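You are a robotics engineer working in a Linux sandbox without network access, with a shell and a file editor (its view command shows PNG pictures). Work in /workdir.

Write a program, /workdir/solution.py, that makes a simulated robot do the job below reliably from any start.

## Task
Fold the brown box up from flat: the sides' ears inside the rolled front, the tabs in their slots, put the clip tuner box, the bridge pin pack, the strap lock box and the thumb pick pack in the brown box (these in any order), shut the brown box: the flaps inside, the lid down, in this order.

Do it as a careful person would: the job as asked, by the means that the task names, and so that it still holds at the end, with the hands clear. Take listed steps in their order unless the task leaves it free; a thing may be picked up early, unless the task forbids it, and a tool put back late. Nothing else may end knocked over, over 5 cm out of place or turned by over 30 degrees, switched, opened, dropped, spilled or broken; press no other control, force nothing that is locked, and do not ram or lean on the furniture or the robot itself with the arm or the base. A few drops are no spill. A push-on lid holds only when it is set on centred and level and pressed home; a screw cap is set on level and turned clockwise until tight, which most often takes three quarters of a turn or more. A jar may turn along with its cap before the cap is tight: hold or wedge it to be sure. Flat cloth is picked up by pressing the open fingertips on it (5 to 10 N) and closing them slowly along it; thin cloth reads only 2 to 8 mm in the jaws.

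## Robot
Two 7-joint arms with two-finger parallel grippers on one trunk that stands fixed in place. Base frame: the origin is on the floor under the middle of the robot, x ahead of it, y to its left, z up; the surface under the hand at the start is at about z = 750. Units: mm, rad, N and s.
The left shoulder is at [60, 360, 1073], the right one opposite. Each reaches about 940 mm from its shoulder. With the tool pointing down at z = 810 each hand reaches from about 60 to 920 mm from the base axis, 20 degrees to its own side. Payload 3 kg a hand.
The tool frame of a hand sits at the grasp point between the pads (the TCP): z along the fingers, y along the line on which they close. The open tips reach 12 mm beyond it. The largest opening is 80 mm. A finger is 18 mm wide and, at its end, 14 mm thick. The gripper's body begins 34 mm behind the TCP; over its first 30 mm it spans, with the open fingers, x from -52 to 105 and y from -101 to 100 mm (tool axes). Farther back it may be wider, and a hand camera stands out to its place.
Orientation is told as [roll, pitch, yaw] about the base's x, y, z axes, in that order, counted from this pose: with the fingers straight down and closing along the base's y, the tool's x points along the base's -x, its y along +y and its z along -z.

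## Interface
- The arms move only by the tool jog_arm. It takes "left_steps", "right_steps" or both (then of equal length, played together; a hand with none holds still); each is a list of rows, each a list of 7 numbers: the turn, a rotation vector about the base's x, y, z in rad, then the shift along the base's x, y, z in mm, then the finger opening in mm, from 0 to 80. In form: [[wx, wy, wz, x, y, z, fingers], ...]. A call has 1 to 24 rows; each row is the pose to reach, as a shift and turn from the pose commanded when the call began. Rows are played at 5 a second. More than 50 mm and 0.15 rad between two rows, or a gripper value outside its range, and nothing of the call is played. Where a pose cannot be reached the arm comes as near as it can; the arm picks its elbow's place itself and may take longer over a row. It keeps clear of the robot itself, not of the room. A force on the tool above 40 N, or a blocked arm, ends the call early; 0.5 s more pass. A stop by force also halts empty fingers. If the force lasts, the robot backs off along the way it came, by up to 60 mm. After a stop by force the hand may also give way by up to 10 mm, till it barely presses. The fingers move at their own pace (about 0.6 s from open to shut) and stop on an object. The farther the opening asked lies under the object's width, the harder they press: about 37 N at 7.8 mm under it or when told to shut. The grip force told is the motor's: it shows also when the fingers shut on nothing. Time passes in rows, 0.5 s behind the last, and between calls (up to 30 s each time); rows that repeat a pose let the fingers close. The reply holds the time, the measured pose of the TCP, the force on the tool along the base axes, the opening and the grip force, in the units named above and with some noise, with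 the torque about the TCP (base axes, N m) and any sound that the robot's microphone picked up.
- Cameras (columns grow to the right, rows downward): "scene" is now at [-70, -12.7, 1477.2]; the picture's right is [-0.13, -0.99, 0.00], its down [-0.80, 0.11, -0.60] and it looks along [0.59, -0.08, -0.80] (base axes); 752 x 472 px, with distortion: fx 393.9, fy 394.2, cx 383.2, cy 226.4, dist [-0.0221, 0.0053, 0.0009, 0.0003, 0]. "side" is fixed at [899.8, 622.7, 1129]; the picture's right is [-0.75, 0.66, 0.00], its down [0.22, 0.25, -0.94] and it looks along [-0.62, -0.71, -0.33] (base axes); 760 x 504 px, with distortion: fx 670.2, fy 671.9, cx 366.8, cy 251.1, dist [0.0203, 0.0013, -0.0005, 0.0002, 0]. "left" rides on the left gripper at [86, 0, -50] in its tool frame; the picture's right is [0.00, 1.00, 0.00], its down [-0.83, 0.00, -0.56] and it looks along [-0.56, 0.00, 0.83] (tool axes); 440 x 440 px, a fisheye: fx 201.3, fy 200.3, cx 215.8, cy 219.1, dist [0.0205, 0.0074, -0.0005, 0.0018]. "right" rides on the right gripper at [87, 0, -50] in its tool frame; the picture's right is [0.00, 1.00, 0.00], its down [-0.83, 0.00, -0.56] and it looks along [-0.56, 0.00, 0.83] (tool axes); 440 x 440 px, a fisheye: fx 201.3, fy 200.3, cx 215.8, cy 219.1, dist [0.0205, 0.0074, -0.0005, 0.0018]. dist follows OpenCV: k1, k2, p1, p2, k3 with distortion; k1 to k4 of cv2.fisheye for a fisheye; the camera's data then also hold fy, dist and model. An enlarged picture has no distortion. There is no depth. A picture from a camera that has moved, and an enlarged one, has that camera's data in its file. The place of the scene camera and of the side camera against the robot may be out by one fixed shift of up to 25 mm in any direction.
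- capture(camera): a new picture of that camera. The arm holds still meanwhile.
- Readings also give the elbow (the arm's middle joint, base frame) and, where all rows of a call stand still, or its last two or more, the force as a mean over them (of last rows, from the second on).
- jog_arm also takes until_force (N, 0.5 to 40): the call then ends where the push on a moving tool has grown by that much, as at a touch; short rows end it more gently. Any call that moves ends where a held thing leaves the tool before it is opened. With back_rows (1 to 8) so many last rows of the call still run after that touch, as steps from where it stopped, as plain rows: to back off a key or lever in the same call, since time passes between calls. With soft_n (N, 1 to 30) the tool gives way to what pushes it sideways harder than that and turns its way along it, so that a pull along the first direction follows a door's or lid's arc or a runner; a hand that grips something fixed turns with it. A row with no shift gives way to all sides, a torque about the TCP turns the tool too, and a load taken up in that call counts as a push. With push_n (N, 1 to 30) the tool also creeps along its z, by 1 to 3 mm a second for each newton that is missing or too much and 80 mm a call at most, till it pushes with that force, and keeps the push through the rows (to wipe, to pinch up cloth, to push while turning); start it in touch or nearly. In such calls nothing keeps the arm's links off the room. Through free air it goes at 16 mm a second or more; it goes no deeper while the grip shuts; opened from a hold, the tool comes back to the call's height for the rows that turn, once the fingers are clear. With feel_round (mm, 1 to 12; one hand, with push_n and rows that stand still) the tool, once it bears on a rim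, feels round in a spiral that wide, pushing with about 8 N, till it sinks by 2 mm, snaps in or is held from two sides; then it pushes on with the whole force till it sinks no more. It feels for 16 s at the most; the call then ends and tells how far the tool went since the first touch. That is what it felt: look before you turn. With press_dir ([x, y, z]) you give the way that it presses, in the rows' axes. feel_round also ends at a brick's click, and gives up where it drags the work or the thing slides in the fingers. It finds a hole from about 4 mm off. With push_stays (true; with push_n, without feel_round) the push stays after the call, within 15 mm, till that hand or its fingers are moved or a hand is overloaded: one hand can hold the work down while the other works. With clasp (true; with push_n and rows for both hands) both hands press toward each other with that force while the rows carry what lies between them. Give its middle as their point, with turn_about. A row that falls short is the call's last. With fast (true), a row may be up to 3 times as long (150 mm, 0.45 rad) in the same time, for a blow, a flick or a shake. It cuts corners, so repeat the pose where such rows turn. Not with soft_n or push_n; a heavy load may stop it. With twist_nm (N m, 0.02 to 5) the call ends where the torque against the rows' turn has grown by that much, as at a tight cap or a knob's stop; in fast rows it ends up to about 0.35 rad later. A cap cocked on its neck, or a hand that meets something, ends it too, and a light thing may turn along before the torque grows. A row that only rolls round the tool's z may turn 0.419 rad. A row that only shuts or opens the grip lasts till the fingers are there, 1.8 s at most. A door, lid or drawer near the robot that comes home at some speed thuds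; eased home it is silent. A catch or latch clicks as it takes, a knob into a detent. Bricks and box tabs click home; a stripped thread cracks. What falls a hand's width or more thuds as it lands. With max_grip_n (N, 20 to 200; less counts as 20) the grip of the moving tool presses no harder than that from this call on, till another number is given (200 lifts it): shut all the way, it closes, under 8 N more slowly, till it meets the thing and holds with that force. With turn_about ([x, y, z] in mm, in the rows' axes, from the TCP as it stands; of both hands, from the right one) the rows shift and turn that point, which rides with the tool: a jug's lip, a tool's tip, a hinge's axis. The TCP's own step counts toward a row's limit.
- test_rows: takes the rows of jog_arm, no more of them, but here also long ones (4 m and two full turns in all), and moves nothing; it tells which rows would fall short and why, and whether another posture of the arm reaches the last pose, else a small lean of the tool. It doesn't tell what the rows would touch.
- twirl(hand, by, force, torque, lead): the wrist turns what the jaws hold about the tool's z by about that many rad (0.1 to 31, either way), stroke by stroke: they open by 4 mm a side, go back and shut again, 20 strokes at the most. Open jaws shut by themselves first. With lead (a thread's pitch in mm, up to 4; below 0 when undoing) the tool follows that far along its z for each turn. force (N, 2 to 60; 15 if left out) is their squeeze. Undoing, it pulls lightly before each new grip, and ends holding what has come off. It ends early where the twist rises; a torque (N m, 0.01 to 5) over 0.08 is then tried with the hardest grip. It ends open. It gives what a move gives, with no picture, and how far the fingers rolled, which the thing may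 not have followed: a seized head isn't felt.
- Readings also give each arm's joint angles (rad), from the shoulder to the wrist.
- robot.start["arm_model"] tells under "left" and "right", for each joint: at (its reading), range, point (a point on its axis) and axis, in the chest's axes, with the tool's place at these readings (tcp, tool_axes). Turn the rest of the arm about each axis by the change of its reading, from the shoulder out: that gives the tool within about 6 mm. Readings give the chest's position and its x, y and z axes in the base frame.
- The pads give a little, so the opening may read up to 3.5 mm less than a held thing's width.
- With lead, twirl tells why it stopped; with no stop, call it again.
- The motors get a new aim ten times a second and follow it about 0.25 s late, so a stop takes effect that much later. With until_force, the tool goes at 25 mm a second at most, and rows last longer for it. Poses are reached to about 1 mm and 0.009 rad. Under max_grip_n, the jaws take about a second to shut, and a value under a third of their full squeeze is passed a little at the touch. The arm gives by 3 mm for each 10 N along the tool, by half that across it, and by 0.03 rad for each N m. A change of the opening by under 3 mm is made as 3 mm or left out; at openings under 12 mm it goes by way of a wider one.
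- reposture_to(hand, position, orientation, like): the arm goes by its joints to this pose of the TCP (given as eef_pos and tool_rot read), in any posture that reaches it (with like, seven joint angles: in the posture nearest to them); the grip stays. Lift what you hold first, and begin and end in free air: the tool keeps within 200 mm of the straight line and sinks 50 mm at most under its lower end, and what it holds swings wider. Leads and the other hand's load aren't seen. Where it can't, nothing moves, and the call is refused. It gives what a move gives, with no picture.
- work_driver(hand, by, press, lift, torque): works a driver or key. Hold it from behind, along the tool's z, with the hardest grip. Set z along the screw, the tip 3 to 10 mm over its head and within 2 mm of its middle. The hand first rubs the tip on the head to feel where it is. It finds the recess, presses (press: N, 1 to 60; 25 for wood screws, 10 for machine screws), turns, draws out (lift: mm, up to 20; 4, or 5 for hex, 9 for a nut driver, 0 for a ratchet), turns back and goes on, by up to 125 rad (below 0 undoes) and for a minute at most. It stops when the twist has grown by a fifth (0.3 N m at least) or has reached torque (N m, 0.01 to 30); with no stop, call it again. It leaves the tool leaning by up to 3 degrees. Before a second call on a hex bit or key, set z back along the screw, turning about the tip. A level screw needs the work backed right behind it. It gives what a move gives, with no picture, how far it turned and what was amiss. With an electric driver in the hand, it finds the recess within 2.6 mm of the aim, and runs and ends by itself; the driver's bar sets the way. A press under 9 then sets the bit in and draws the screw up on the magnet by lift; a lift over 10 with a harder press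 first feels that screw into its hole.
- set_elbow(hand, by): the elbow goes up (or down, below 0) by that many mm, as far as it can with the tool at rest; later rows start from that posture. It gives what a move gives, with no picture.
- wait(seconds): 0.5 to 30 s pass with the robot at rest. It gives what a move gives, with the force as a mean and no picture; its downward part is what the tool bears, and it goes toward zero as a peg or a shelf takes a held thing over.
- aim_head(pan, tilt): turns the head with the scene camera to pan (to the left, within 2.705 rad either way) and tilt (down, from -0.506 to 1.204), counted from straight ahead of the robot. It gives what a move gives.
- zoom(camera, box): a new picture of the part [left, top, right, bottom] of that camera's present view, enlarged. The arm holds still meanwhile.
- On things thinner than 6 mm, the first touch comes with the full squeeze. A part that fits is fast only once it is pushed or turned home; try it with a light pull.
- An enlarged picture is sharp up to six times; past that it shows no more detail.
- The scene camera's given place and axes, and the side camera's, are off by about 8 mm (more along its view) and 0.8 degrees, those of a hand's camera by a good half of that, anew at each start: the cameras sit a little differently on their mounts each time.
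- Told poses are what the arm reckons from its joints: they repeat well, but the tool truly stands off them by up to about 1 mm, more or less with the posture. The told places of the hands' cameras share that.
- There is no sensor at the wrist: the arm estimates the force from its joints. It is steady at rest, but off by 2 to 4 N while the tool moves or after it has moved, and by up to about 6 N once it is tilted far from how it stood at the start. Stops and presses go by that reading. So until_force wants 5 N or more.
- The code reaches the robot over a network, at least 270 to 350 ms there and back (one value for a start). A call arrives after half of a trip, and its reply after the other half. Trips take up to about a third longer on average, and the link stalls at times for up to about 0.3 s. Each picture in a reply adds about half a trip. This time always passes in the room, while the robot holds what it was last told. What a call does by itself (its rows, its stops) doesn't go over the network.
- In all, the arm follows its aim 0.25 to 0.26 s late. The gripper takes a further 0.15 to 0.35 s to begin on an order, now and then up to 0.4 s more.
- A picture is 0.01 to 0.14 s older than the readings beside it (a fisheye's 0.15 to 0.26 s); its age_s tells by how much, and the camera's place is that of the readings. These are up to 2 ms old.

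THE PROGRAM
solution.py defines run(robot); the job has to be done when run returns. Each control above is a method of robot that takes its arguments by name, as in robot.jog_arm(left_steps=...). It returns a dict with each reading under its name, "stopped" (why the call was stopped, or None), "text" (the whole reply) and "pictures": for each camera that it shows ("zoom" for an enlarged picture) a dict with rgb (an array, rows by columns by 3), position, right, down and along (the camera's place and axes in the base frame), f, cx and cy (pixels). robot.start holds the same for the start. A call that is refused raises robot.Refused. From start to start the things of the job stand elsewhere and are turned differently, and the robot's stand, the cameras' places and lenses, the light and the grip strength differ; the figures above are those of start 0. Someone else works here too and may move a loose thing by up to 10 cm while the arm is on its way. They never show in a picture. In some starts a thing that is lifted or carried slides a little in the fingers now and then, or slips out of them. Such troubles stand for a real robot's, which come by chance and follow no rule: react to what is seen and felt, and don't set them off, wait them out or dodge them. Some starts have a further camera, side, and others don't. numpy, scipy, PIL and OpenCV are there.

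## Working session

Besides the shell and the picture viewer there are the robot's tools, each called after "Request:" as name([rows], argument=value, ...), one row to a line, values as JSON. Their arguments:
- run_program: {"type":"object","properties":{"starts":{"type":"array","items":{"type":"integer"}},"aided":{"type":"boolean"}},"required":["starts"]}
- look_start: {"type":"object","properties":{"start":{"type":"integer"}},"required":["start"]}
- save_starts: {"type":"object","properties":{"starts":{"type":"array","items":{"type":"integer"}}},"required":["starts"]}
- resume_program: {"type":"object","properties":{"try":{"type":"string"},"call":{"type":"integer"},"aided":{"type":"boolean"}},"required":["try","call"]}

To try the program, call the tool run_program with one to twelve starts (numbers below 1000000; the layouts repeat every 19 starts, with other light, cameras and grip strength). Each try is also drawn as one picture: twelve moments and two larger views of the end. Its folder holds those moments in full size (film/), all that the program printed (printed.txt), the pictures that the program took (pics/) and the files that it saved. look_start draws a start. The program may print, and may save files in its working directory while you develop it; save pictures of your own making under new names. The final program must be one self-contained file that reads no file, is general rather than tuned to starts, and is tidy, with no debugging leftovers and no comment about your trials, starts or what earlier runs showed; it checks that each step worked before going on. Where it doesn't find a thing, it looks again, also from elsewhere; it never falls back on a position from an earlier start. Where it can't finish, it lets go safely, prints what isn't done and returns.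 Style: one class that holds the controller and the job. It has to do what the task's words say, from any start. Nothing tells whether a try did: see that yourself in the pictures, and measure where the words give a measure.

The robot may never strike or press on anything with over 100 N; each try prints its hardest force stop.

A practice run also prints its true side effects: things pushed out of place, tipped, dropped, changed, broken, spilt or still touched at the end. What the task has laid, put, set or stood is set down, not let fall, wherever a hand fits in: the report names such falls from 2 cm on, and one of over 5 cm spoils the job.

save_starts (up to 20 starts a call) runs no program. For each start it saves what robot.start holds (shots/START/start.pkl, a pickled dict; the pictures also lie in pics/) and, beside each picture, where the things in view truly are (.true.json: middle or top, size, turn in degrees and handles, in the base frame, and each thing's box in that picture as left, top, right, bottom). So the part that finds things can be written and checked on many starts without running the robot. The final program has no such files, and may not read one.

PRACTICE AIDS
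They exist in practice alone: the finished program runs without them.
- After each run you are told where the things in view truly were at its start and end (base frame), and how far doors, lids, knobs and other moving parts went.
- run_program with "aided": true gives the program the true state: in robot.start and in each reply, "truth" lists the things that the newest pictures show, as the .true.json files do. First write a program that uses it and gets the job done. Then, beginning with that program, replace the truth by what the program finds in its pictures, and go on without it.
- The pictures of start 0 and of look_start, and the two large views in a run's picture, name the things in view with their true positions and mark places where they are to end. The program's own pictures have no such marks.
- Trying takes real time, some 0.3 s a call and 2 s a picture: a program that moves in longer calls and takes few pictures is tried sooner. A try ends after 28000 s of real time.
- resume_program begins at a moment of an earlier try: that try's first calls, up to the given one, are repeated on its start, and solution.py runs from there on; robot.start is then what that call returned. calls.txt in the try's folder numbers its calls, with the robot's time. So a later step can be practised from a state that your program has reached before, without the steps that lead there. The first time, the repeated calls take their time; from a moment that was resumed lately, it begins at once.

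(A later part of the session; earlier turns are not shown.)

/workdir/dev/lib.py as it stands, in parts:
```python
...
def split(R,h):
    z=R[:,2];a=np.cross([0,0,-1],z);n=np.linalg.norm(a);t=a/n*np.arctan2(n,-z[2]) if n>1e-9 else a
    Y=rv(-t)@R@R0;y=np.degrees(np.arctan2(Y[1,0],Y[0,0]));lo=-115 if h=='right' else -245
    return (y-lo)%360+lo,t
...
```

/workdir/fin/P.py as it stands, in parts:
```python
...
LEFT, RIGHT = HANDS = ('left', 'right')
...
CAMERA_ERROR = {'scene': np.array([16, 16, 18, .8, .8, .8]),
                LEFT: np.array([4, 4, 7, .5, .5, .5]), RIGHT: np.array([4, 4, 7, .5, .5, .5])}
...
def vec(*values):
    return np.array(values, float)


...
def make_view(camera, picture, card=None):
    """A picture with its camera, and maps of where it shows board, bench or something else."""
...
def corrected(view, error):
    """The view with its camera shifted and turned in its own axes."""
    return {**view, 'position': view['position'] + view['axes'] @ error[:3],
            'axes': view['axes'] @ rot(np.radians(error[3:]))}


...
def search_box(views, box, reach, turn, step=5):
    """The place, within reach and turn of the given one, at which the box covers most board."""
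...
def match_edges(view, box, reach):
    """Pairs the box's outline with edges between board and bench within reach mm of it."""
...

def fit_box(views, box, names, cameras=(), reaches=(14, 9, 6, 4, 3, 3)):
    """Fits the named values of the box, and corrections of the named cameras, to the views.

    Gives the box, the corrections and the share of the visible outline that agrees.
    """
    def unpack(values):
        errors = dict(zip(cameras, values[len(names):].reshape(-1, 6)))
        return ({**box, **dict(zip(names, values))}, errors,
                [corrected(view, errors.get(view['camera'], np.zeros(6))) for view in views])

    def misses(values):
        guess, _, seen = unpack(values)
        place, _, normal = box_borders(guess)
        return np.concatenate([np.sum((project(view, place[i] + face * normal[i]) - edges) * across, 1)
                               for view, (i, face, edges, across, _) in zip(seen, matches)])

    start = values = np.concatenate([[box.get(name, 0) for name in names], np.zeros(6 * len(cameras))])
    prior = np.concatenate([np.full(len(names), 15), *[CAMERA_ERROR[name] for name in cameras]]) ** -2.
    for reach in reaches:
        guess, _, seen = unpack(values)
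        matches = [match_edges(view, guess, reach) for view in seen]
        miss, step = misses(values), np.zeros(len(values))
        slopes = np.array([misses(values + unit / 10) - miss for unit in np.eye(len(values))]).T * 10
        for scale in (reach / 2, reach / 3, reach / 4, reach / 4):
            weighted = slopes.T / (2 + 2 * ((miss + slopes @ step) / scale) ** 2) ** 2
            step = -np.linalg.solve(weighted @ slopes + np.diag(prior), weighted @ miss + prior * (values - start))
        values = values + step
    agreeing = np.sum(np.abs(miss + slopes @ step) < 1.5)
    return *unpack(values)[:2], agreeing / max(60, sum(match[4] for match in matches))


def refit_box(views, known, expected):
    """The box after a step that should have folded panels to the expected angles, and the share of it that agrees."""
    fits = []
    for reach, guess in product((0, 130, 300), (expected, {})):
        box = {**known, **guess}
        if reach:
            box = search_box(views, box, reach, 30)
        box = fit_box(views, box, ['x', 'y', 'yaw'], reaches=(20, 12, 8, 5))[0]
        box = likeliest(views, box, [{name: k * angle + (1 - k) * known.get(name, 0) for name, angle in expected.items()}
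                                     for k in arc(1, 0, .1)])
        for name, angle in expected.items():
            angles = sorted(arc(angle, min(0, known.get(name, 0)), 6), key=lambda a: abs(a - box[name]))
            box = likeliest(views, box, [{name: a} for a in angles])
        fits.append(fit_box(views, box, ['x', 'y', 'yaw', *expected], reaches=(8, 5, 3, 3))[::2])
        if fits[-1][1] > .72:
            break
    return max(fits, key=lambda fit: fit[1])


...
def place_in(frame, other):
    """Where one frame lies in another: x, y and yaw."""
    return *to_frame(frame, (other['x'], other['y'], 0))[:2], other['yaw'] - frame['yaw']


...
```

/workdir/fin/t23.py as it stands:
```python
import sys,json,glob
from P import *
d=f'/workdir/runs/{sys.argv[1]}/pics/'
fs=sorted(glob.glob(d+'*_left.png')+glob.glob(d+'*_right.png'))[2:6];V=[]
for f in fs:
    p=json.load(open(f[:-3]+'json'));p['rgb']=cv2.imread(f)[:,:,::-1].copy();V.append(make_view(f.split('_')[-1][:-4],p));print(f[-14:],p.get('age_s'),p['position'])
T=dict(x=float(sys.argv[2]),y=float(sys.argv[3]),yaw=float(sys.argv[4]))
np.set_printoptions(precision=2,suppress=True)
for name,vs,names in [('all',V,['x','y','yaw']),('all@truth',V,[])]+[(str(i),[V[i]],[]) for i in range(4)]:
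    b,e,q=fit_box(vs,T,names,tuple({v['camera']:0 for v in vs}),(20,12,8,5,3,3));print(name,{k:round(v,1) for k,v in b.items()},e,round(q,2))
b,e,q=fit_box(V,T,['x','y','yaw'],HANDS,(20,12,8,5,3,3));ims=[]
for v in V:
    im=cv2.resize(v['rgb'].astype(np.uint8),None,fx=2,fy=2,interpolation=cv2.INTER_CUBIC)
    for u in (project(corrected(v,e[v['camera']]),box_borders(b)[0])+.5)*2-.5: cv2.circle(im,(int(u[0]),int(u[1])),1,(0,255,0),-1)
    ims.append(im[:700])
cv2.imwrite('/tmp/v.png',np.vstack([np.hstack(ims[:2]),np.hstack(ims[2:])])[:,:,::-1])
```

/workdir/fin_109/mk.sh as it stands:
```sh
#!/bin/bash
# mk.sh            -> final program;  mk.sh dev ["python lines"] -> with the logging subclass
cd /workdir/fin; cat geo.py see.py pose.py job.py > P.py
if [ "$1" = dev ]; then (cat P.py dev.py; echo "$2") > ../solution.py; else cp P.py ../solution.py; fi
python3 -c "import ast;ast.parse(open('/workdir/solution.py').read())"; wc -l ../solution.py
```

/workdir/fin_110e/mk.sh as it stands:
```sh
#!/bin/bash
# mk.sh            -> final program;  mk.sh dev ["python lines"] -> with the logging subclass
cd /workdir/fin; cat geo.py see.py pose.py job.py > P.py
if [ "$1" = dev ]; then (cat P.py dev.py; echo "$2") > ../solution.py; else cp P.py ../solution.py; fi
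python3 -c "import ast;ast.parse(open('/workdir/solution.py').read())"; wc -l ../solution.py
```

```bash
cd /workdir/fin; cat > t24.py <<'E'
import sys,json,glob,time
from P import *
cv2.setNumThreads(1)
np.set_printoptions(precision=1,suppress=True,linewidth=200)
def load(d):
    fs=sorted(glob.glob(d+'/pics/*_left.png')+glob.glob(d+'/pics/*_right.png'))[2:6];V=[]
    for f in fs:
        p=json.load(open(f[:-3]+'json'));p['rgb']=cv2.imread(f)[:,:,::-1].copy();V.append(make_view(f.split('_')[-1][:-4],p))
    return V
if __name__=='__main__':
  for d in sys.argv[1:]:
    try: V=load(d)
    except Exception as e: print(d,e); continue
    if len(V)<4: continue
    b=search_box(V[:2],{'x':500,'y':-50,'yaw':0},300,66)
    b=fit_box(V[:2],search_box(V[:2],b,120,30),['x','y','yaw'],HANDS)[0]
    out=[]
    for sch in ((20,12,8,5,3,3),(20,20,14,14,10,8,6,4,3,3),(30,24,20,16,12,8,5,3,3)):
        bb,e,q=fit_box(V,b,['x','y','yaw'],HANDS,sch); out.append((q,np.r_[e[LEFT][:3],e[RIGHT][:3]]))
    print(d[-12:],*['%.2f'%o[0] for o in out],out[0][1],*['%.1f'%np.abs(o[1]-out[0][1]).max() for o in out[1:]],flush=True)
E
./mk.sh >/dev/null; (python3 t24.py /workdir/runs/111_* /workdir/runs/108_* > /tmp/a.txt &  python3 t24.py /workdir/runs/110_* /workdir/runs/109_* > /tmp/b.txt; wait); cat /tmp/a.txt /tmp/b.txt
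```

```text
111_start190 0.99 0.99 0.99 [ 0.7  0.1  9.3 -0.4 -0.7 -2.1] 0.0 0.0
111_start191 0.97 0.97 0.97 [-0.7 -4.3  1.3 -1.  -5.  -2.1] 0.0 0.0
111_start192 0.98 0.98 0.98 [-0.7 -3.6 -2.7 -3.4  0.5  8.1] 0.0 0.0
111_start195 0.97 0.97 0.97 [ 3.4 -0.6  0.1 -0.7 -2.   0.2] 0.0 0.0
111_start199 0.88 0.88 0.88 [-0.1  4.7  0.1  4.6 -7.4  4.8] 0.3 0.0
111_start200 0.98 0.98 0.98 [-1.2 -4.1  8.   1.3 -1.   9.9] 0.0 0.0
111_start201 0.98 0.98 0.98 [-0.4  2.5 -5.1  0.9  5.1  4.1] 0.0 0.0
111_start203 0.99 0.99 0.99 [ 3.5 -3.1  9.  -2.7 -9.4 -3. ] 0.0 0.0
111_start206 0.98 0.98 0.98 [-3.8 -0.8 -6.5 -4.5 -3.4 -6.9] 0.0 0.0
111_start207 0.98 0.98 0.98 [-3.8 -2.3  2.7 -3.6  1.1 -2.5] 0.0 0.0
111_start225 0.97 0.97 0.97 [-2.4 -0.7  9.7  1.8  1.2  1.2] 0.0 0.0
111_start226 0.98 0.98 0.98 [-1.9 -3.   0.4  2.2 -5.1  3.6] 0.0 0.0
108_start110 0.97 0.97 0.97 [ 3.5  1.5  2.3 -0.8 -2.6 11.4] 0.0 0.0
108_start133 0.98 0.97 0.98 [ 1.9 -4.2 11.3 -2.4 -2.4  7.5] 0.0 0.0
108_start141 0.96 0.96 0.96 [ 1.4  1.1  5.8 -2.9 -0.4 -2. ] 0.0 0.0
108_start143 0.98 0.98 0.98 [ 1.4 -0.5  3.1  1.5 -0.8 -3. ] 0.0 0.0
108_start150 0.98 0.98 0.98 [-2.1  1.1  4.8  3.3  0.4 -2.9] 0.0 0.0
108_start163 0.99 0.99 0.99 [-1.3  2.   4.1  2.4  2.2 -0.1] 0.0 0.0
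108_start164 0.94 0.94 0.94 [ 2.3 -3.6  3.7 -2.4 -0.5 -4.3] 0.0 0.0
108_start166 0.96 0.96 0.96 [ 0.2 -1.3 -4.   1.5  2.7 -4.7] 0.0 0.0
108_start168 0.98 0.98 0.98 [-1.   0.7 -0.  -1.7 -1.1 -0.5] 0.0 0.0
/108_start31 0.94 0.94 0.94 [-0.1  1.8 -0.2  3.5 -1.3  4. ] 0.0 0.0
/108_start39 0.97 0.97 0.97 [ 2.4 -0.3  9.7  0.8  3.1 -0.4] 0.0 0.0
/108_start47 0.96 0.96 0.96 [ 1.5  0.1  8.8 -0.2  1.9  4.4] 0.0 0.0
110_start177 0.98 0.97 0.98 [-0.2 -1.4  4.1  1.5 -2.5 -2.2] 0.0 0.0
110_start178 0.94 0.94 0.94 [-1.8  2.4 12.4 -0.1 -2.   1.4] 0.0 0.0
110_start179 0.98 0.98 0.98 [-1.6  1.8 -2.1 -0.9 -0.3  1.1] 0.0 0.0
110_start180 0.96 0.95 0.95 [ 2.8  0.8 -4.1 -2.1 -3.  -1.7] 0.0 0.0
110_start181 0.96 0.96 0.96 [-3.5 -3.8 10.6 -0.8  0.3 -1.5] 0.0 0.0
110_start182 0.99 0.99 0.99 [-0.6 -0.3  8.3  3.6  0.4 12.8] 0.0 0.0
110_start184 0.99 0.99 0.99 [ 3.2 -2.3 -4.3  1.  -5.4 -5.3] 0.0 0.0
110_start185 0.94 0.94 0.94 [ 2.3  0.9  0.4 -0.2 -0.2  6.8] 0.0 0.0
110_start186 0.98 0.98 0.98 [ 0.4 -1.6  6.2 -0.5 -4.5 -5.5] 0.0 0.0
110_start187 0.97 0.97 0.97 [-4.5 -0.9 -0.9  0.4  0.2  4.8] 0.0 0.0
110_start188 0.98 0.99 0.99 [-3.7  2.5  3.1  3.9 -1.5 -2.3] 0.0 0.0
110_start189 0.93 0.93 0.93 [ 0.1  1.   2.4  0.5 -1.1  4.4] 0.0 0.0
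109_start110 0.97 0.97 0.97 [ 3.5  1.6  2.3 -0.9 -2.6 11.4] 0.0 0.0
109_start133 0.97 0.97 0.97 [ 1.7 -4.1 11.4 -2.6 -2.6  7.4] 0.0 0.0
109_start141 0.96 0.96 0.96 [ 1.5  1.2  6.  -2.6 -0.5 -2. ] 0.0 0.0
109_start164 0.93 0.93 0.93 [ 2.2 -3.6  3.8 -2.4 -0.4 -4.2] 0.1 0.0
109_start168 0.97 0.97 0.97 [-1.   0.6 -0.  -1.6 -1.1 -0.4] 0.0 0.0
109_start171 0.99 0.99 0.99 [-0.4 -0.5  0.9 -0.2  0.5 -6.1] 0.0 0.0
109_start172 0.94 0.93 0.94 [-3.6  1.1  0.7  2.1 -4.5  3.3] 0.1 0.0
109_start173 0.98 0.98 0.98 [-1.8  2.5  2.9  1.   0.7  5.9] 0.0 0.0
109_start174 0.97 0.97 0.97 [-0.7  0.1  0.3 -2.6 -1.5  5.1] 0.0 0.1
109_start175 0.99 0.99 0.99 [ 0.8 -3.2 -1.8  3.7  0.3  7.9] 0.0 0.0
109_start176 0.96 0.96 0.96 [ 2.7 -1.  -8.2 -4.2 -1.3  4. ] 0.0 0.0
/109_start31 0.92 0.92 0.92 [-0.1  1.6 -0.   3.6 -1.4  4. ] 0.0 0.0
```

```bash
cd /workdir/fin; python3 t23.py 111_start199 602 -53 -10.6; head -16 /workdir/runs/111_start199/calls.txt | cut -c1-200; python3 show.py 111 199 -p NONE | cut -c1-170 | head -30
```

```text
s/003_left.png 0.16 [564.8, 226.3, 1090.9]
/004_right.png 0.21 [564.2, -196.0, 1090.0]
s/011_left.png 0.156 [634.5, 423.9, 993.5]
/013_right.png 0.213 [640.2, -329.2, 992.6]
all {'x': np.float64(600.6), 'y': np.float64(-50.8), 'yaw': np.float64(-10.7)} {'left': array([-0.12,  4.72,  0.14, -0.82, -0.12, -0.32]), 'right': array([ 4.6 , -7.44,  4.8 , -0.49, -0.15,  0.44])} 0.88
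all@truth {'x': 602.0, 'y': -53.0, 'yaw': -10.6} {'left': array([-1.72,  6.05, -0.1 , -0.81,  0.07, -0.43]), 'right': array([ 2.4 , -6.62,  5.48, -0.56, -0.15,  0.39])} 0.9
0 {'x': 602.0, 'y': -53.0, 'yaw': -10.6} {'left': array([-2.01,  6.62,  1.29, -0.6 , -0.15, -0.43])} 0.98
1 {'x': 602.0, 'y': -53.0, 'yaw': -10.6} {'right': array([ 2.2 , -3.77,  7.85,  0.06, -0.06,  0.48])} 0.95
2 {'x': 602.0, 'y': -53.0, 'yaw': -10.6} {'left': array([ 0.09,  5.82,  2.49, -0.96,  0.  , -0.38])} 0.99
3 {'x': 602.0, 'y': -53.0, 'yaw': -10.6} {'right': array([ 1.56, -2.32,  7.75, -0.57, -0.36, -0.04])} 0.96
1 0.2 s capture
2 3.6 s jog_arm
3 4.0 s capture
4 4.5 s capture
5 8.2 s jog_arm
6 10.6 s jog_arm
7 13.9 s reposture_to
8 18.9 s reposture_to
9 19.2 s capture
10 19.7 s capture
11 25.2 s wait
12 30.4 s reposture_to
13 31.6 s reposture_to
14 33.6 s jog_arm
15 36.2 s jog_arm
16 38.8 s jog_arm
== 111_start199
 18.9 at(138,-51,-10.2) err(-1.8,1.9,0.3) q0.88 F2,2 
  edge 463.0 -0.5 work(563,-46) 4
MARK #11 survey
  contacts (71.3, 336) (80.8, -162)
  skim 0.3 0.3
 52.4 at(89,-53,-0.3) moved(-1,-7,-0.3) err(-3.8,-5.9,0.2) q0.77 F6,12  l+0.0/6N r-0.9/12N #27 bring the blank to the
 72.7 at(91,-54,-0.2) moved(2,-1,0.1) err(-3.9,-5.6,-0.6) ns=34 q0.75 F20,5  l-0.2/19N #37 near side 44 #38 push the blank back
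 96.3 at(92,-45,-0.6) moved(2,8,-0.4) err(-2.2,2.7,-0.1) fs=8/15 q0.75 F17,5  l+0.1/16N #49 far side 16
  park bpp from(13,407,15) to(14,403,-89) lean0
  spot bpp True 130 0.84 at(13,409,105) err(0.9,1.9,0.5) 
 128.3 at(92,-46,-0.6) moved(0,-0,0.0) err(-2.1,2.4,-0.0) q0.80 F5,2 
 149.6 at(91,-45,-0.5) moved(-2,1,0.0) err(-2.5,2.2,-1.0) fs=44/49 q0.70 F4,20  r-1.3/20N #74 far side 50
 176.7 at(98,-47,0.7) moved(7,-2,1.2) err(-2.7,1.8,-0.8) fw=11/16 q0.72 F19,7  l+0.4/16N #85 far wing 18
 203.0 at(94,-55,0.6) moved(-3,-8,-0.1) err(-4.0,-5.3,0.1) nw=17/16 q0.66 F31,4  l+0.5/26N #96 near wing 18
  shot 1 fold ba=-0 li=0 fl=0 fs=49 fw=16 fbe=1 ns=39 nw=171 nbe=1 [7. 5. 2.] 0.0
  shot 2 fold ba=-0 li=0 fl=0 fs=49 fw=171 fbe=1 ns=39 nw=94 nbe=1 [8. 6. 2.] 1.0
 244.2 at(100,-55,1.3) moved(5,1,0.7) err(-3.0,-5.5,-0.2) fw=94/94 nw=95/94 q0.72 F24,20  l-0.1/21N r-0.5/18N #115 near wing and
  shot 3 fold fr=1 to=-0 in=0 ba=1 fs=49 ffe=0 fbe=1 ns=157 nfe=-63 nbe=-63 [10.  5.  1.] 2.0
  shot 4 fold fr=0 to=-0 in=0 ba=1 fs=150 ffe=-40 fbe=-40 ns=83 nfe=-30 nbe=-30 [-1.  8.  1.] 0.0
 284.3 at(95,-52,1.2) moved(-4,2,-0.1) err(-3.4,-5.1,-0.3) fs=81/81 ns=84 q0.63 F16,23  l-0.1/15N r-1.1/22N #135 near side and
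 316.4 at(95,-52,1.2) moved(0,-0,-0.0) err(-3.1,-5.2,-0.3) ffe=91/77 nfe=91/83 q0.61 F17,2  l+0.3/17N #147 near front ea
 359.7 at(95,-44,1.0) moved(0,8,-0.2) err(-1.0,3.0,-0.5) fr=11/17 ffe=91/77 q0.59 F4,25  r+0.7/21N #168 front 18
 445.4 at(95,5,0.4) moved(1,32,-0.5) err(-1.7,2.6,-0.0) fr=31/42 to=47/2 in=35/76 ffe=91/76 q0.61 F3,21 
  spot bpp True 300 0.91 at(15,377,0) err(-2.0,-0.5,-1.0) 
  park bpp from(15,377,-90) to(18,403,-90) lean0
  spot bpp True 130 0.84 at(16,378,2) err(-1.0,0.5,0.5) 
 477.8 at(95,4,0.3) moved(-0,-1,-0.1) err(-1.7,1.7,-0.2) fr=31/42 to=47/2 in=35/76 ffe=91/76 q0.64 F2,2 
  ! 510.3 press:1347 stopped in row 5 (right hand): the held thing left the tool; the commanded pose is now the
     l[ 70 135 116] w29.4 F[ 2 -1  1] q[-0.9  1.2  1.3  2.  -1.   0.9 -0.7] r[  0 -71  23] w8.7 F[0 1 0] q[-1.5 -1.2  2.   2.   1.4  1.1 -0.2]
```

View /tmp/v.png

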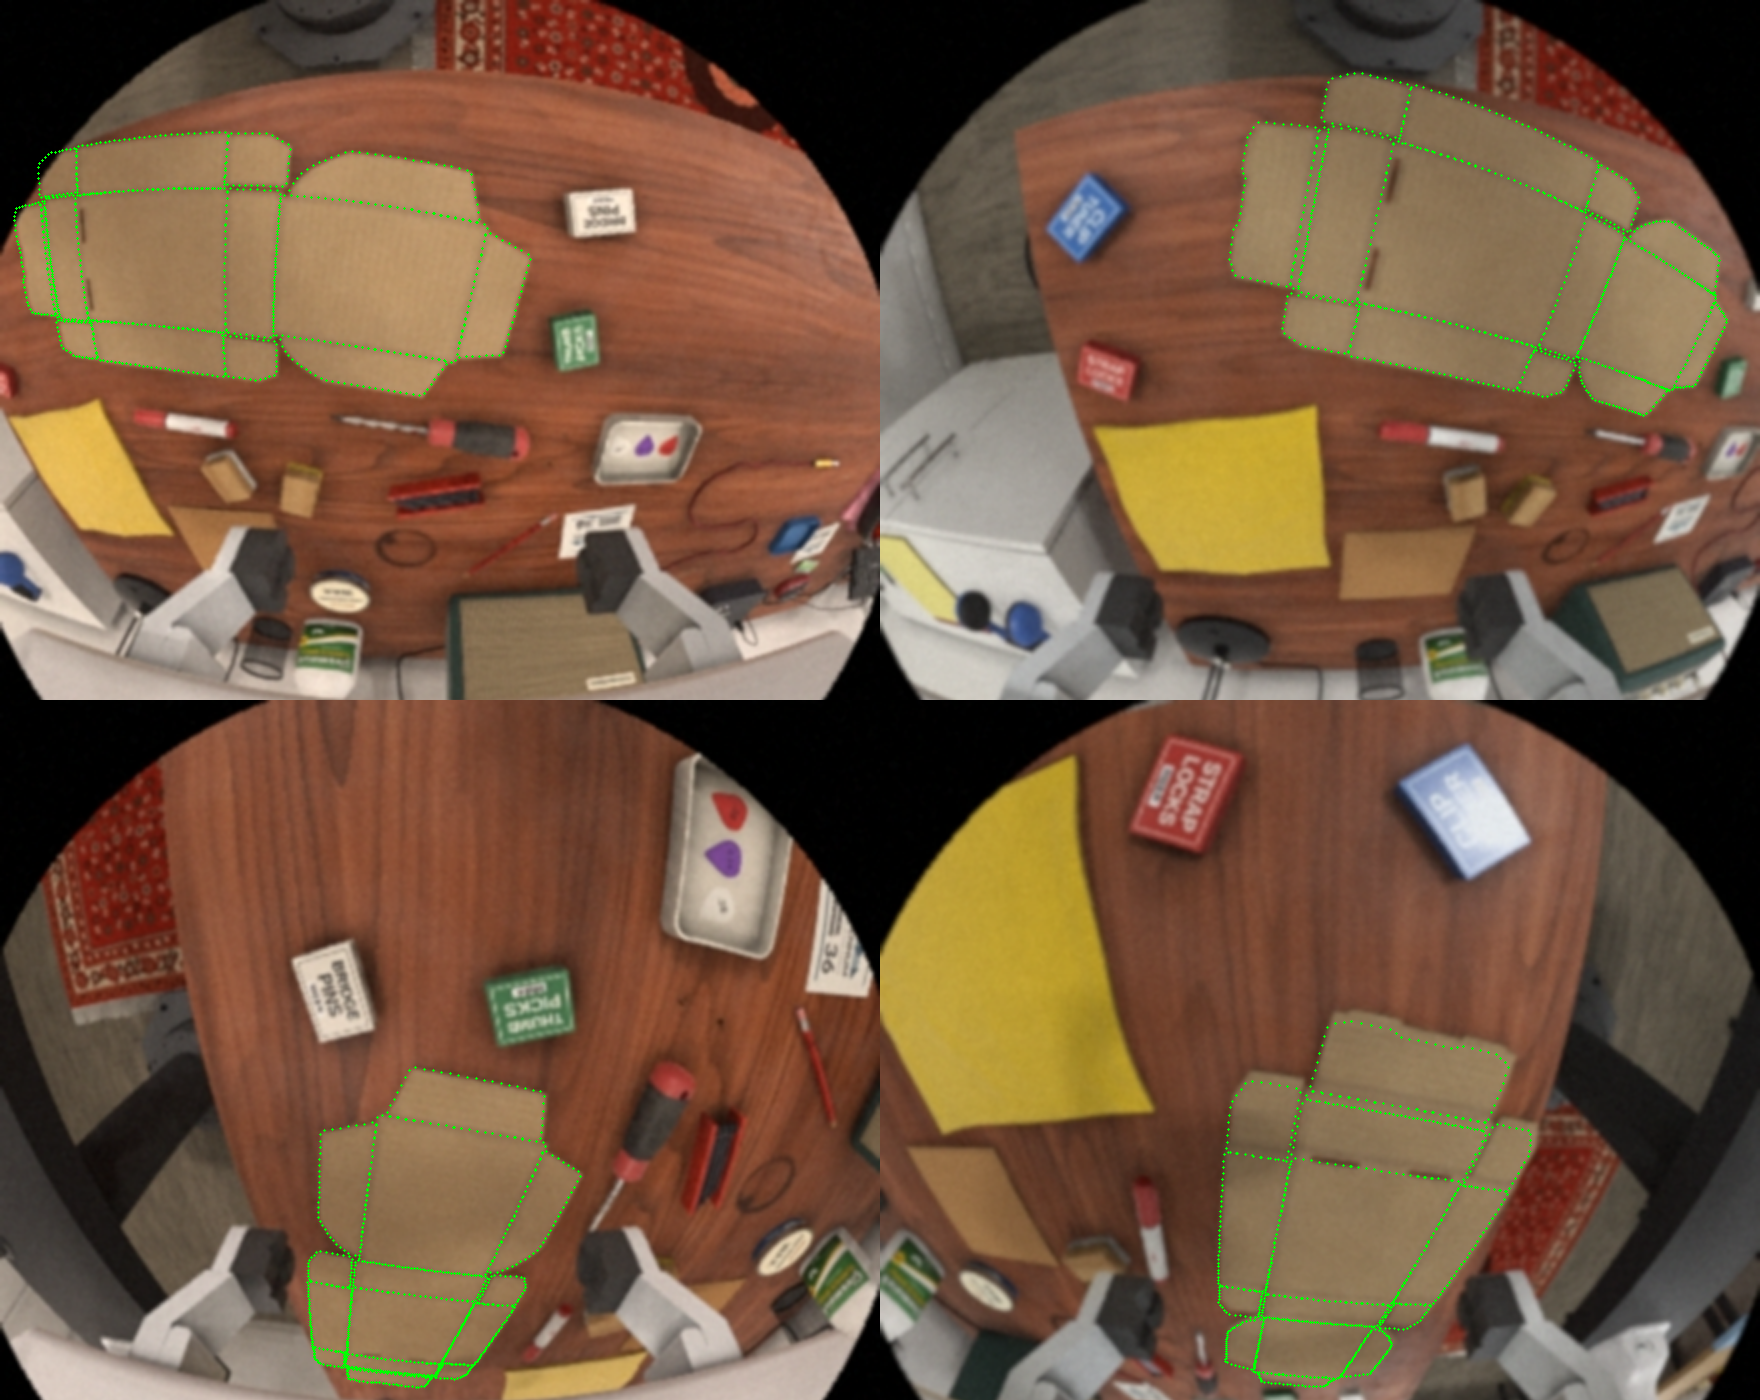

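```bash
cd /workdir/fin; cat > t25.py <<'E'
from t24 import *
import pickle
np.set_printoptions(precision=2,suppress=True,linewidth=200)
d='/workdir/runs/111_start199'
V=load(d);T=dict(x=602.,y=-53.,yaw=-10.6)
for e0 in ([2,-3,7.8,-.3,-.2,.2],[1.56,-2.32,7.75,-.57,-.36,-.04],[0,0,0,0,0,0]):
    W=[corrected(v,np.array(e0,float)) if v['camera']==RIGHT else v for v in V]
    for sch in ((5,3,3),(20,12,8,5,3,3)):
        b,e,q=fit_box(W,T,['x','y','yaw'],HANDS,sch);print(np.array(list(b.values())),e[LEFT],e[RIGHT]+e0,round(q,2))
b,e,q=fit_box(V[1::2],T,[],(RIGHT,),(20,12,8,5,3,3));print('right both',e,q)
L=pickle.load(open(d+'/looks.pkl','rb'))
for l in L[:7]:
    o=[]
    for c,p in l['pics'][:2]:
        v=make_view(c,{**p,'rgb':cv2.imdecode(p['rgb'],1)},l['card'][c])
        b,e,q=fit_box([v],{**l['box'],**l['truth']},[],(c,),(20,12,8,5,3,3));o+=[e[c],round(q,2)]
    print(*o)
for i,v in enumerate(V):
    for r in (20,8): 
        m=match_edges(v,T,r);print(i,r,len(m[0]),m[4])
E
python3 t25.py
```

```text
[600.39 -56.55  -9.88] [-3.64  0.89 -1.73 -0.86  0.05 -1.1 ] [ 0.53 -5.26  5.01 -0.53  0.03 -0.36] 0.89
[600.68 -50.69 -10.72] [-0.    4.63  0.27 -0.83 -0.12 -0.34] [ 4.65 -9.28  4.94 -0.69 -0.17  0.52] 0.88
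[600.3  -56.61  -9.87] [-3.7   0.81 -1.83 -0.86  0.04 -1.1 ] [ 0.77 -5.26  4.82 -0.54 -0.01 -0.41] 0.89
[600.7  -50.79 -10.71] [-0.08  4.71  0.22 -0.82 -0.12 -0.34] [ 5.01 -9.52  4.47 -0.77 -0.24  0.48] 0.89
[600.09 -56.34  -9.91] [-3.6   0.92 -1.83 -0.84  0.03 -1.06] [ 0.89 -4.19  4.68 -0.4   0.01 -0.42] 0.88
[600.56 -50.79 -10.72] [-0.12  4.72  0.14 -0.82 -0.12 -0.32] [ 4.6  -7.44  4.8  -0.49 -0.15  0.44] 0.88
right both {'right': array([ 2.4 , -6.62,  5.48, -0.56, -0.15,  0.39])} 0.8230088495575221
[ 1.34  5.96  1.31 -0.92  0.01  0.14] 0.97 [ 1.64 -2.54  7.2  -0.56 -0.29  0.5 ] 0.93
[-2.91  5.75  1.64 -0.94  0.08 -0.59] 0.99 [-0.88 -1.5   5.41 -0.43  0.04 -0.11] 0.91
[ 0.06  5.3  -0.47 -0.92 -0.04 -0.03] 0.82 [ 1.87 -1.92  7.31 -0.25 -0.29  0.52] 0.98
[ 0.18  5.04 -1.7  -0.88 -0.05  0.01] 0.83 [ 1.95 -1.9   7.68 -0.24 -0.29  0.47] 0.94
[-3.79  5.72  0.88 -0.92  0.13 -0.61] 0.99 [-0.38 -0.7   6.11 -0.37 -0.01 -0.02] 0.95
[-2.76  4.72  1.59 -1.    0.08 -0.48] 0.98 [-0.02 -1.24  6.23 -0.35 -0.07  0.11] 0.95
[-0.46  5.59  1.37 -0.97  0.04 -0.12] 0.96 [ 0.99 -1.74  5.84 -0.41 -0.28  0.42] 0.96
0 20 189 198
0 8 97 198
1 20 204 221
1 8 204 221
2 20 221 222
2 8 157 222
3 20 232 257
3 8 235 257
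```

```bash
cd /workdir/fin; cat > t25.py <<'E'
from t24 import *
np.set_printoptions(precision=2,suppress=True,linewidth=200)
d='/workdir/runs/111_start199'
V=load(d);T=dict(x=602.,y=-53.,yaw=-10.6)
E={LEFT:vec(-1.2,5.4,.7,-.93,.03,-.25),RIGHT:vec(.9,-1.65,6.5,-.37,-.17,.26)}
for v in V:
    b,_,q=fit_box([corrected(v,E[v['camera']])],T,['x','y','yaw']);print(v['camera'],np.array(list(b.values())),q)
for f in sorted(glob.glob(d+'/pics/*_right.json'))[:4]:
    print(f[-14:],open(f).read().replace('\n','').replace(' ','')[:420])
for f in sorted(glob.glob(d+'/pics/*_left.json'))[:3]:
    print(f[-14:],open(f).read().replace('\n','').replace(' ','')[:420])
E
python3 t25.py; ls /workdir/runs/111_start199 | head -20;  ls /workdir/runs/111_start199/pics | head -20 | tr '\n' ' '
```

```text
left [602.16 -50.56 -10.75] 0.98989898989899
right [606.04 -55.67 -10.42] 0.958139534883721
left [600.35 -52.02 -10.74] 0.9873949579831933
right [602.08 -53.38 -10.72] 0.9504132231404959
000_right.json {"position":[474.1,-320.0,1053.5],"right":[-0.0044,1.0,-0.003],"down":[0.8255,0.0053,0.5644],"along":[0.5644,-0.0001,-0.8255],"f":201.3,"cx":215.8,"cy":219.1,"fy":200.3,"dist":[0.0205,0.0074,-0.0005,0.0018],"model":"fisheye","age_s":0.215}
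004_right.json {"position":[564.2,-196.0,1090.0],"right":[-0.0032,1.0,0.0012],"down":[0.8264,0.0019,0.5632],"along":[0.5632,0.0028,-0.8264],"f":201.3,"cx":215.8,"cy":219.1,"fy":200.3,"dist":[0.0205,0.0074,-0.0005,0.0018],"model":"fisheye","age_s":0.21}
013_right.json {"position":[640.2,-329.2,992.6],"right":[-1.0,-0.0066,-0.0027],"down":[-0.007,0.8261,0.5634],"along":[-0.0014,0.5635,-0.8261],"f":201.3,"cx":215.8,"cy":219.1,"fy":200.3,"dist":[0.0205,0.0074,-0.0005,0.0018],"model":"fisheye","age_s":0.213}
035_right.json {"position":[589.4,-322.8,992.5],"right":[-0.9999,0.0091,-0.0043],"down":[0.0052,0.827,0.5622],"along":[0.0087,0.5621,-0.827],"f":201.3,"cx":215.8,"cy":219.1,"fy":200.3,"dist":[0.0205,0.0074,-0.0005,0.0018],"model":"fisheye","age_s":0.192}
/000_left.json {"position":[479.2,207.6,1069.8],"right":[0.0011,1.0,0.0015],"down":[0.8284,-0.0017,0.5601],"along":[0.5601,0.0006,-0.8284],"f":201.3,"cx":215.8,"cy":219.1,"fy":200.3,"dist":[0.0205,0.0074,-0.0005,0.0018],"model":"fisheye","age_s":0.172}
/003_left.json {"position":[564.8,226.3,1090.9],"right":[0.0008,1.0,0.0003],"down":[0.8267,-0.0009,0.5625],"along":[0.5625,-0.0002,-0.8267],"f":201.3,"cx":215.8,"cy":219.1,"fy":200.3,"dist":[0.0205,0.0074,-0.0005,0.0018],"model":"fisheye","age_s":0.16}
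/011_left.json {"position":[634.5,423.9,993.5],"right":[1.0,0.0053,-0.0005],"down":[0.0047,-0.8286,0.5599],"along":[0.0026,-0.5599,-0.8286],"f":201.3,"cx":215.8,"cy":219.1,"fy":200.3,"dist":[0.0205,0.0074,-0.0005,0.0018],"model":"fisheye","age_s":0.156}
calls.txt
film
film.png
log.txt
looks.pkl
pics
printed.txt
solution.py
state.pkl
v_01fold.jpg
v_02fold.jpg
v_03fold.jpg
v_04fold.jpg
v_05trouble.jpg
v_06trouble.jpg
v_07trouble.jpg
v_08trouble.jpg
v_09end.jpg
000_left.json 000_left.png 000_right.json 000_right.png 000_scene.json 000_scene.png 000_side.json 000_side.png 001_scene.json 001_scene.png 003_left.json 003_left.png 004_right.json 004_right.png 011_left.json 011_left.png 013_right.json 013_right.png 034_left.json 034_left.png 
```

```bash
cd /workdir/fin; cat > t25.py <<'E'
from t24 import *
import P
np.set_printoptions(precision=2,suppress=True,linewidth=200)
src=open('see.py').read()
i=src.index('def fit_box');j=src.index('def refit_box')
code=src[i:j].replace('reshape(-1, 6)','reshape(-1, 7)').replace('np.zeros(6))','np.zeros(7))').replace('6 * len','7 * len').replace('def fit_box','def fit7').replace('CAMERA_ERROR[name]','np.r_[CAMERA_ERROR[name],1]').replace('corrected(','corr7(')
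code=code.replace('return *unpack','RES[0]=np.sqrt(np.mean(np.minimum((miss + slopes @ step)**2,4)));return *unpack')
RES=[0]
def corr7(v,e):
    return {**corrected(v,e[:6]),'f':v['f']*(1+e[6]/100),'fy':v['fy']*(1+e[6]/100)}
exec(code)
exec(src[i:j].replace('def fit_box','def fit6').replace('return *unpack','RES[0]=np.sqrt(np.mean(np.minimum((miss + slopes @ step)**2,4)));return *unpack'))
for d in sys.argv[1:]:
    V=load(d)
    b=search_box(V[:2],{'x':500,'y':-50,'yaw':0},300,66)
    b=fit_box(V[:2],search_box(V[:2],b,120,30),['x','y','yaw'],HANDS)[0]
    b6,e6,q6=fit6(V,b,['x','y','yaw'],HANDS,(20,12,8,5,3,3));r6=RES[0]
    b7,e7,q7=fit7(V,b,['x','y','yaw'],HANDS,(20,12,8,5,3,3))
    print(d[-12:],'%.2f %.2f  %.2f %.2f'%(q6,q7,r6,RES[0]),np.array(place_in(b6,b7)),e7[LEFT],e7[RIGHT],flush=True)
E
python3 t25.py /workdir/runs/111_start{199,190,191,200,203} /workdir/runs/109_start{31,164,172} /workdir/runs/110_start{178,185,189,182}; for s in 199 190 200; do python3 -c "
import json;p=json.load(open('/workdir/runs/111_start$s/pics/004_right.json'));print(p['f'],p['cx'],p['cy'],p['dist'])"; done
```

```text
111_start199 0.88 0.89  0.64 0.64 [ 0.02 -0.29  0.03] [-0.47  5.41  2.26 -0.71 -0.1  -0.34 -0.56] [ 4.75 -7.2   5.41 -0.51 -0.22  0.37 -0.22]
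111_start190 0.99 0.99  0.33 0.34 [-0.06  0.1  -0.01] [ 0.75 -0.12  8.57 -0.01 -0.12  0.06  0.18] [-0.08 -0.51 -0.97 -0.33 -0.04 -0.12 -0.31]
111_start191 0.97 0.97  0.39 0.37 [-0.11 -0.01  0.  ] [-0.86 -3.83  3.89 -0.17 -0.01 -0.14 -0.62] [-0.82 -4.97 -0.43  0.38 -0.12 -0.06 -0.38]
111_start200 0.98 0.99  0.40 0.40 [-0.02  0.07  0.01] [-0.69 -4.33  5.66  0.35  0.08  0.41  0.53] [ 1.36 -0.88 10.33 -0.27  0.07 -0.25 -0.11]
111_start203 0.99 0.99  0.35 0.36 [ 0.02  0.08 -0.  ] [ 3.61 -3.51  7.25  0.35 -0.03 -0.05  0.45] [-2.6  -9.35 -2.44  0.09 -0.19 -0.32 -0.13]
/109_start31 0.92 0.93  0.54 0.52 [-0.02  0.1  -0.02] [-0.19  1.63  0.59 -0.25  0.16 -0.52 -0.17] [ 3.68 -1.33  4.93 -0.25  0.22 -0.19 -0.29]
109_start164 0.93 0.93  0.48 0.46 [-0.09  0.24 -0.03] [ 2.31 -3.6   3.82  0.16  0.06  0.04 -0.04] [-1.95  0.08 -2.13  0.12  0.09  0.09 -0.63]
109_start172 0.94 0.95  0.56 0.51 [-0.25 -0.   -0.02] [-3.77  1.33  2.23 -0.01 -0.11  0.01 -0.36] [ 2.1  -4.76  6.25 -0.19  0.08 -0.38 -0.55]
110_start178 0.94 0.93  0.34 0.34 [-0.1   0.12 -0.01] [-1.47  2.35 10.16 -0.09 -0.29 -0.12  0.49] [ 0.29 -1.7   2.8  -0.07 -0.08 -0.19 -0.39]
110_start185 0.94 0.93  0.36 0.35 [-0.04  0.05 -0.  ] [ 2.46  0.89 -0.2   0.35  0.05  0.12  0.11] [-0.11 -0.19  7.61 -0.15  0.18 -0.35 -0.25]
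110_start189 0.93 0.93  0.53 0.50 [-0.09  0.03  0.01] [ 0.34  1.43  4.76 -0.02 -0.04  0.38 -0.56] [ 0.69 -1.    5.35 -0.02  0.17  0.09 -0.24]
110_start182 0.99 0.99  0.37 0.35 [-0.02 -0.03  0.  ] [-0.75 -0.16  9.72 -0.34 -0.17  0.25 -0.35] [ 3.7   0.42 12.93 -0.71  0.16 -0.07 -0.05]
201.3 215.8 219.1 [0.0205, 0.0074, -0.0005, 0.0018]
201.3 215.8 219.1 [0.0205, 0.0074, -0.0005, 0.0018]
201.3 215.8 219.1 [0.0205, 0.0074, -0.0005, 0.0018]
```

```bash
cd /workdir/fin; cat > t25.py <<'E'
from t24 import *
import re
np.set_printoptions(precision=1,suppress=True,linewidth=200)
R=[]
for d in sys.argv[1:]:
    V=load(d);m=re.search(r'err\(([^)]*)\)',open(d+'/log.txt').read())
    if not m: continue
    err=np.array(eval(m.group(1)))
    b=search_box(V[:2],{'x':500,'y':-50,'yaw':0},300,66)
    b=fit_box(V[:2],search_box(V[:2],b,120,30),['x','y','yaw'],HANDS)[0]
    b6,e6,q6=fit_box(V,b,['x','y','yaw'],HANDS,(20,12,8,5,3,3))
    o=[err[:2]]
    for sch in ((20,12,8,8),(20,14,12,12),(20,20,20,20)):
        b7,e7,q7=fit_box(V,b,['x','y','yaw'],HANDS,sch);o.append(err[:2]+place_in(b6,b7)[:2])
    _,e8,q8=fit_box(V[2:],b7,[],HANDS,(20,12,8,5,3,3))
    R.append(np.concatenate(o))
    if q6<.96 or np.abs(R[-1]).max()>1.8: print(d[-12:],'%.2f %.2f'%(q6,q8),*o,e8[LEFT]-e6[LEFT],e8[RIGHT]-e6[RIGHT],flush=True)
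print(np.round(np.sqrt(np.mean(np.square(R),0)),2).tolist(),np.round(np.mean(R,0),2).tolist())
E
(python3 t25.py /workdir/runs/111_* /workdir/runs/108_* > /tmp/a.txt &  python3 t25.py /workdir/runs/110_* /workdir/runs/109_* > /tmp/b.txt; wait); cat /tmp/a.txt /tmp/b.txt
```

```text
111_start192 0.98 0.97 [0.8 2.2] [0.7 2.3] [0.7 2.3] [0.7 2.3] [ 0.9  0.8 -0.9  0.1 -0.2 -0.2] [ 0.   0.6  0.   0.  -0.  -0.2]
111_start199 0.88 0.98 [-1.8  1.9] [ 1.  -0.9] [ 1.2 -1.1] [ 1.3 -1.1] [-0.5  1.9  3.  -0.2  0.2 -0.2] [-4.8  4.2  2.2 -0.1 -0.1 -0.7]
108_start164 0.94 0.92 [-0.2  0.6] [0. 1.] [0.1 1. ] [0.1 1. ] [ 0.5  1.6  0.8 -0.   0.3  0.3] [ 0.6 -0.4  1.1 -0.2 -0.1 -0.1]
/108_start31 0.94 0.95 [-0.9  0.1] [-0.3  0.6] [-0.3  0.6] [-0.2  0.6] [ 1.1  2.   1.2 -0.   0.3  0.3] [-1.2  1.1  0.1  0.   0.1  0.2]
[0.7, 0.93, 0.55, 0.92, 0.56, 0.93, 0.57, 0.93] [0.12, 0.62, 0.26, 0.55, 0.27, 0.54, 0.28, 0.54]
110_start178 0.94 0.92 [0.1 1.3] [0.1 1.3] [0.  1.3] [0.  1.3] [-0.2  0.7 -0.2  0.   0.1  0.2] [-0.4  0.2 -0.1  0.   0.1  0.1]
110_start180 0.96 0.94 [1.1 0.7] [1.1 0.6] [1.  0.6] [1.  0.6] [ 0.  -0.3  0.6 -0.1 -0.1 -0.1] [ 0.8  0.3 -0.3  0.  -0.1 -0.1]
110_start185 0.94 0.92 [0.3 0.6] [0.4 0.4] [0.4 0.4] [0.4 0.4] [-1.3 -0.3  2.4 -0.1  0.2  0.1] [-0.3  0.3  0.   0.1  0.   0.2]
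110_start189 0.93 0.92 [1.3 1.1] [1.4 1.5] [1.4 1.5] [1.5 1.6] [ 2.2  0.1  2.7 -0.1 -0.2 -0.1] [ 0.1  0.6  0.5 -0.  -0.1 -0.1]
109_start164 0.93 0.92 [-0.3  0.6] [-0.  1.] [0. 1.] [0. 1.] [ 0.8  1.7  0.8 -0.   0.2  0.3] [ 0.6 -0.4  1.2 -0.2 -0.1 -0.1]
109_start172 0.94 0.96 [1.6 0.9] [1.4 0.6] [1.5 0.5] [1.5 0.5] [-0.1  0.2  1.6 -0.1  0.   0. ] [-1.5 -0.3  1.2 -0.1  0.1 -0. ]
109_start173 0.98 0.98 [0.6 2.4] [0.6 2.4] [0.6 2.4] [0.6 2.4] [ 0.4  0.2 -0.   0.  -0.1 -0.1] [ 0.2  0.5  0.1  0.  -0.1 -0.2]
/109_start31 0.92 0.95 [-0.9  0. ] [-0.3  0.6] [-0.2  0.6] [-0.2  0.6] [ 1.3  2.2  1.1 -0.   0.3  0.3] [-1.2  1.3  0.   0.1  0.1  0.2]
[0.74, 0.95, 0.71, 0.99, 0.71, 1.0, 0.71, 1.0] [0.24, 0.71, 0.28, 0.76, 0.29, 0.76, 0.28, 0.76]
```

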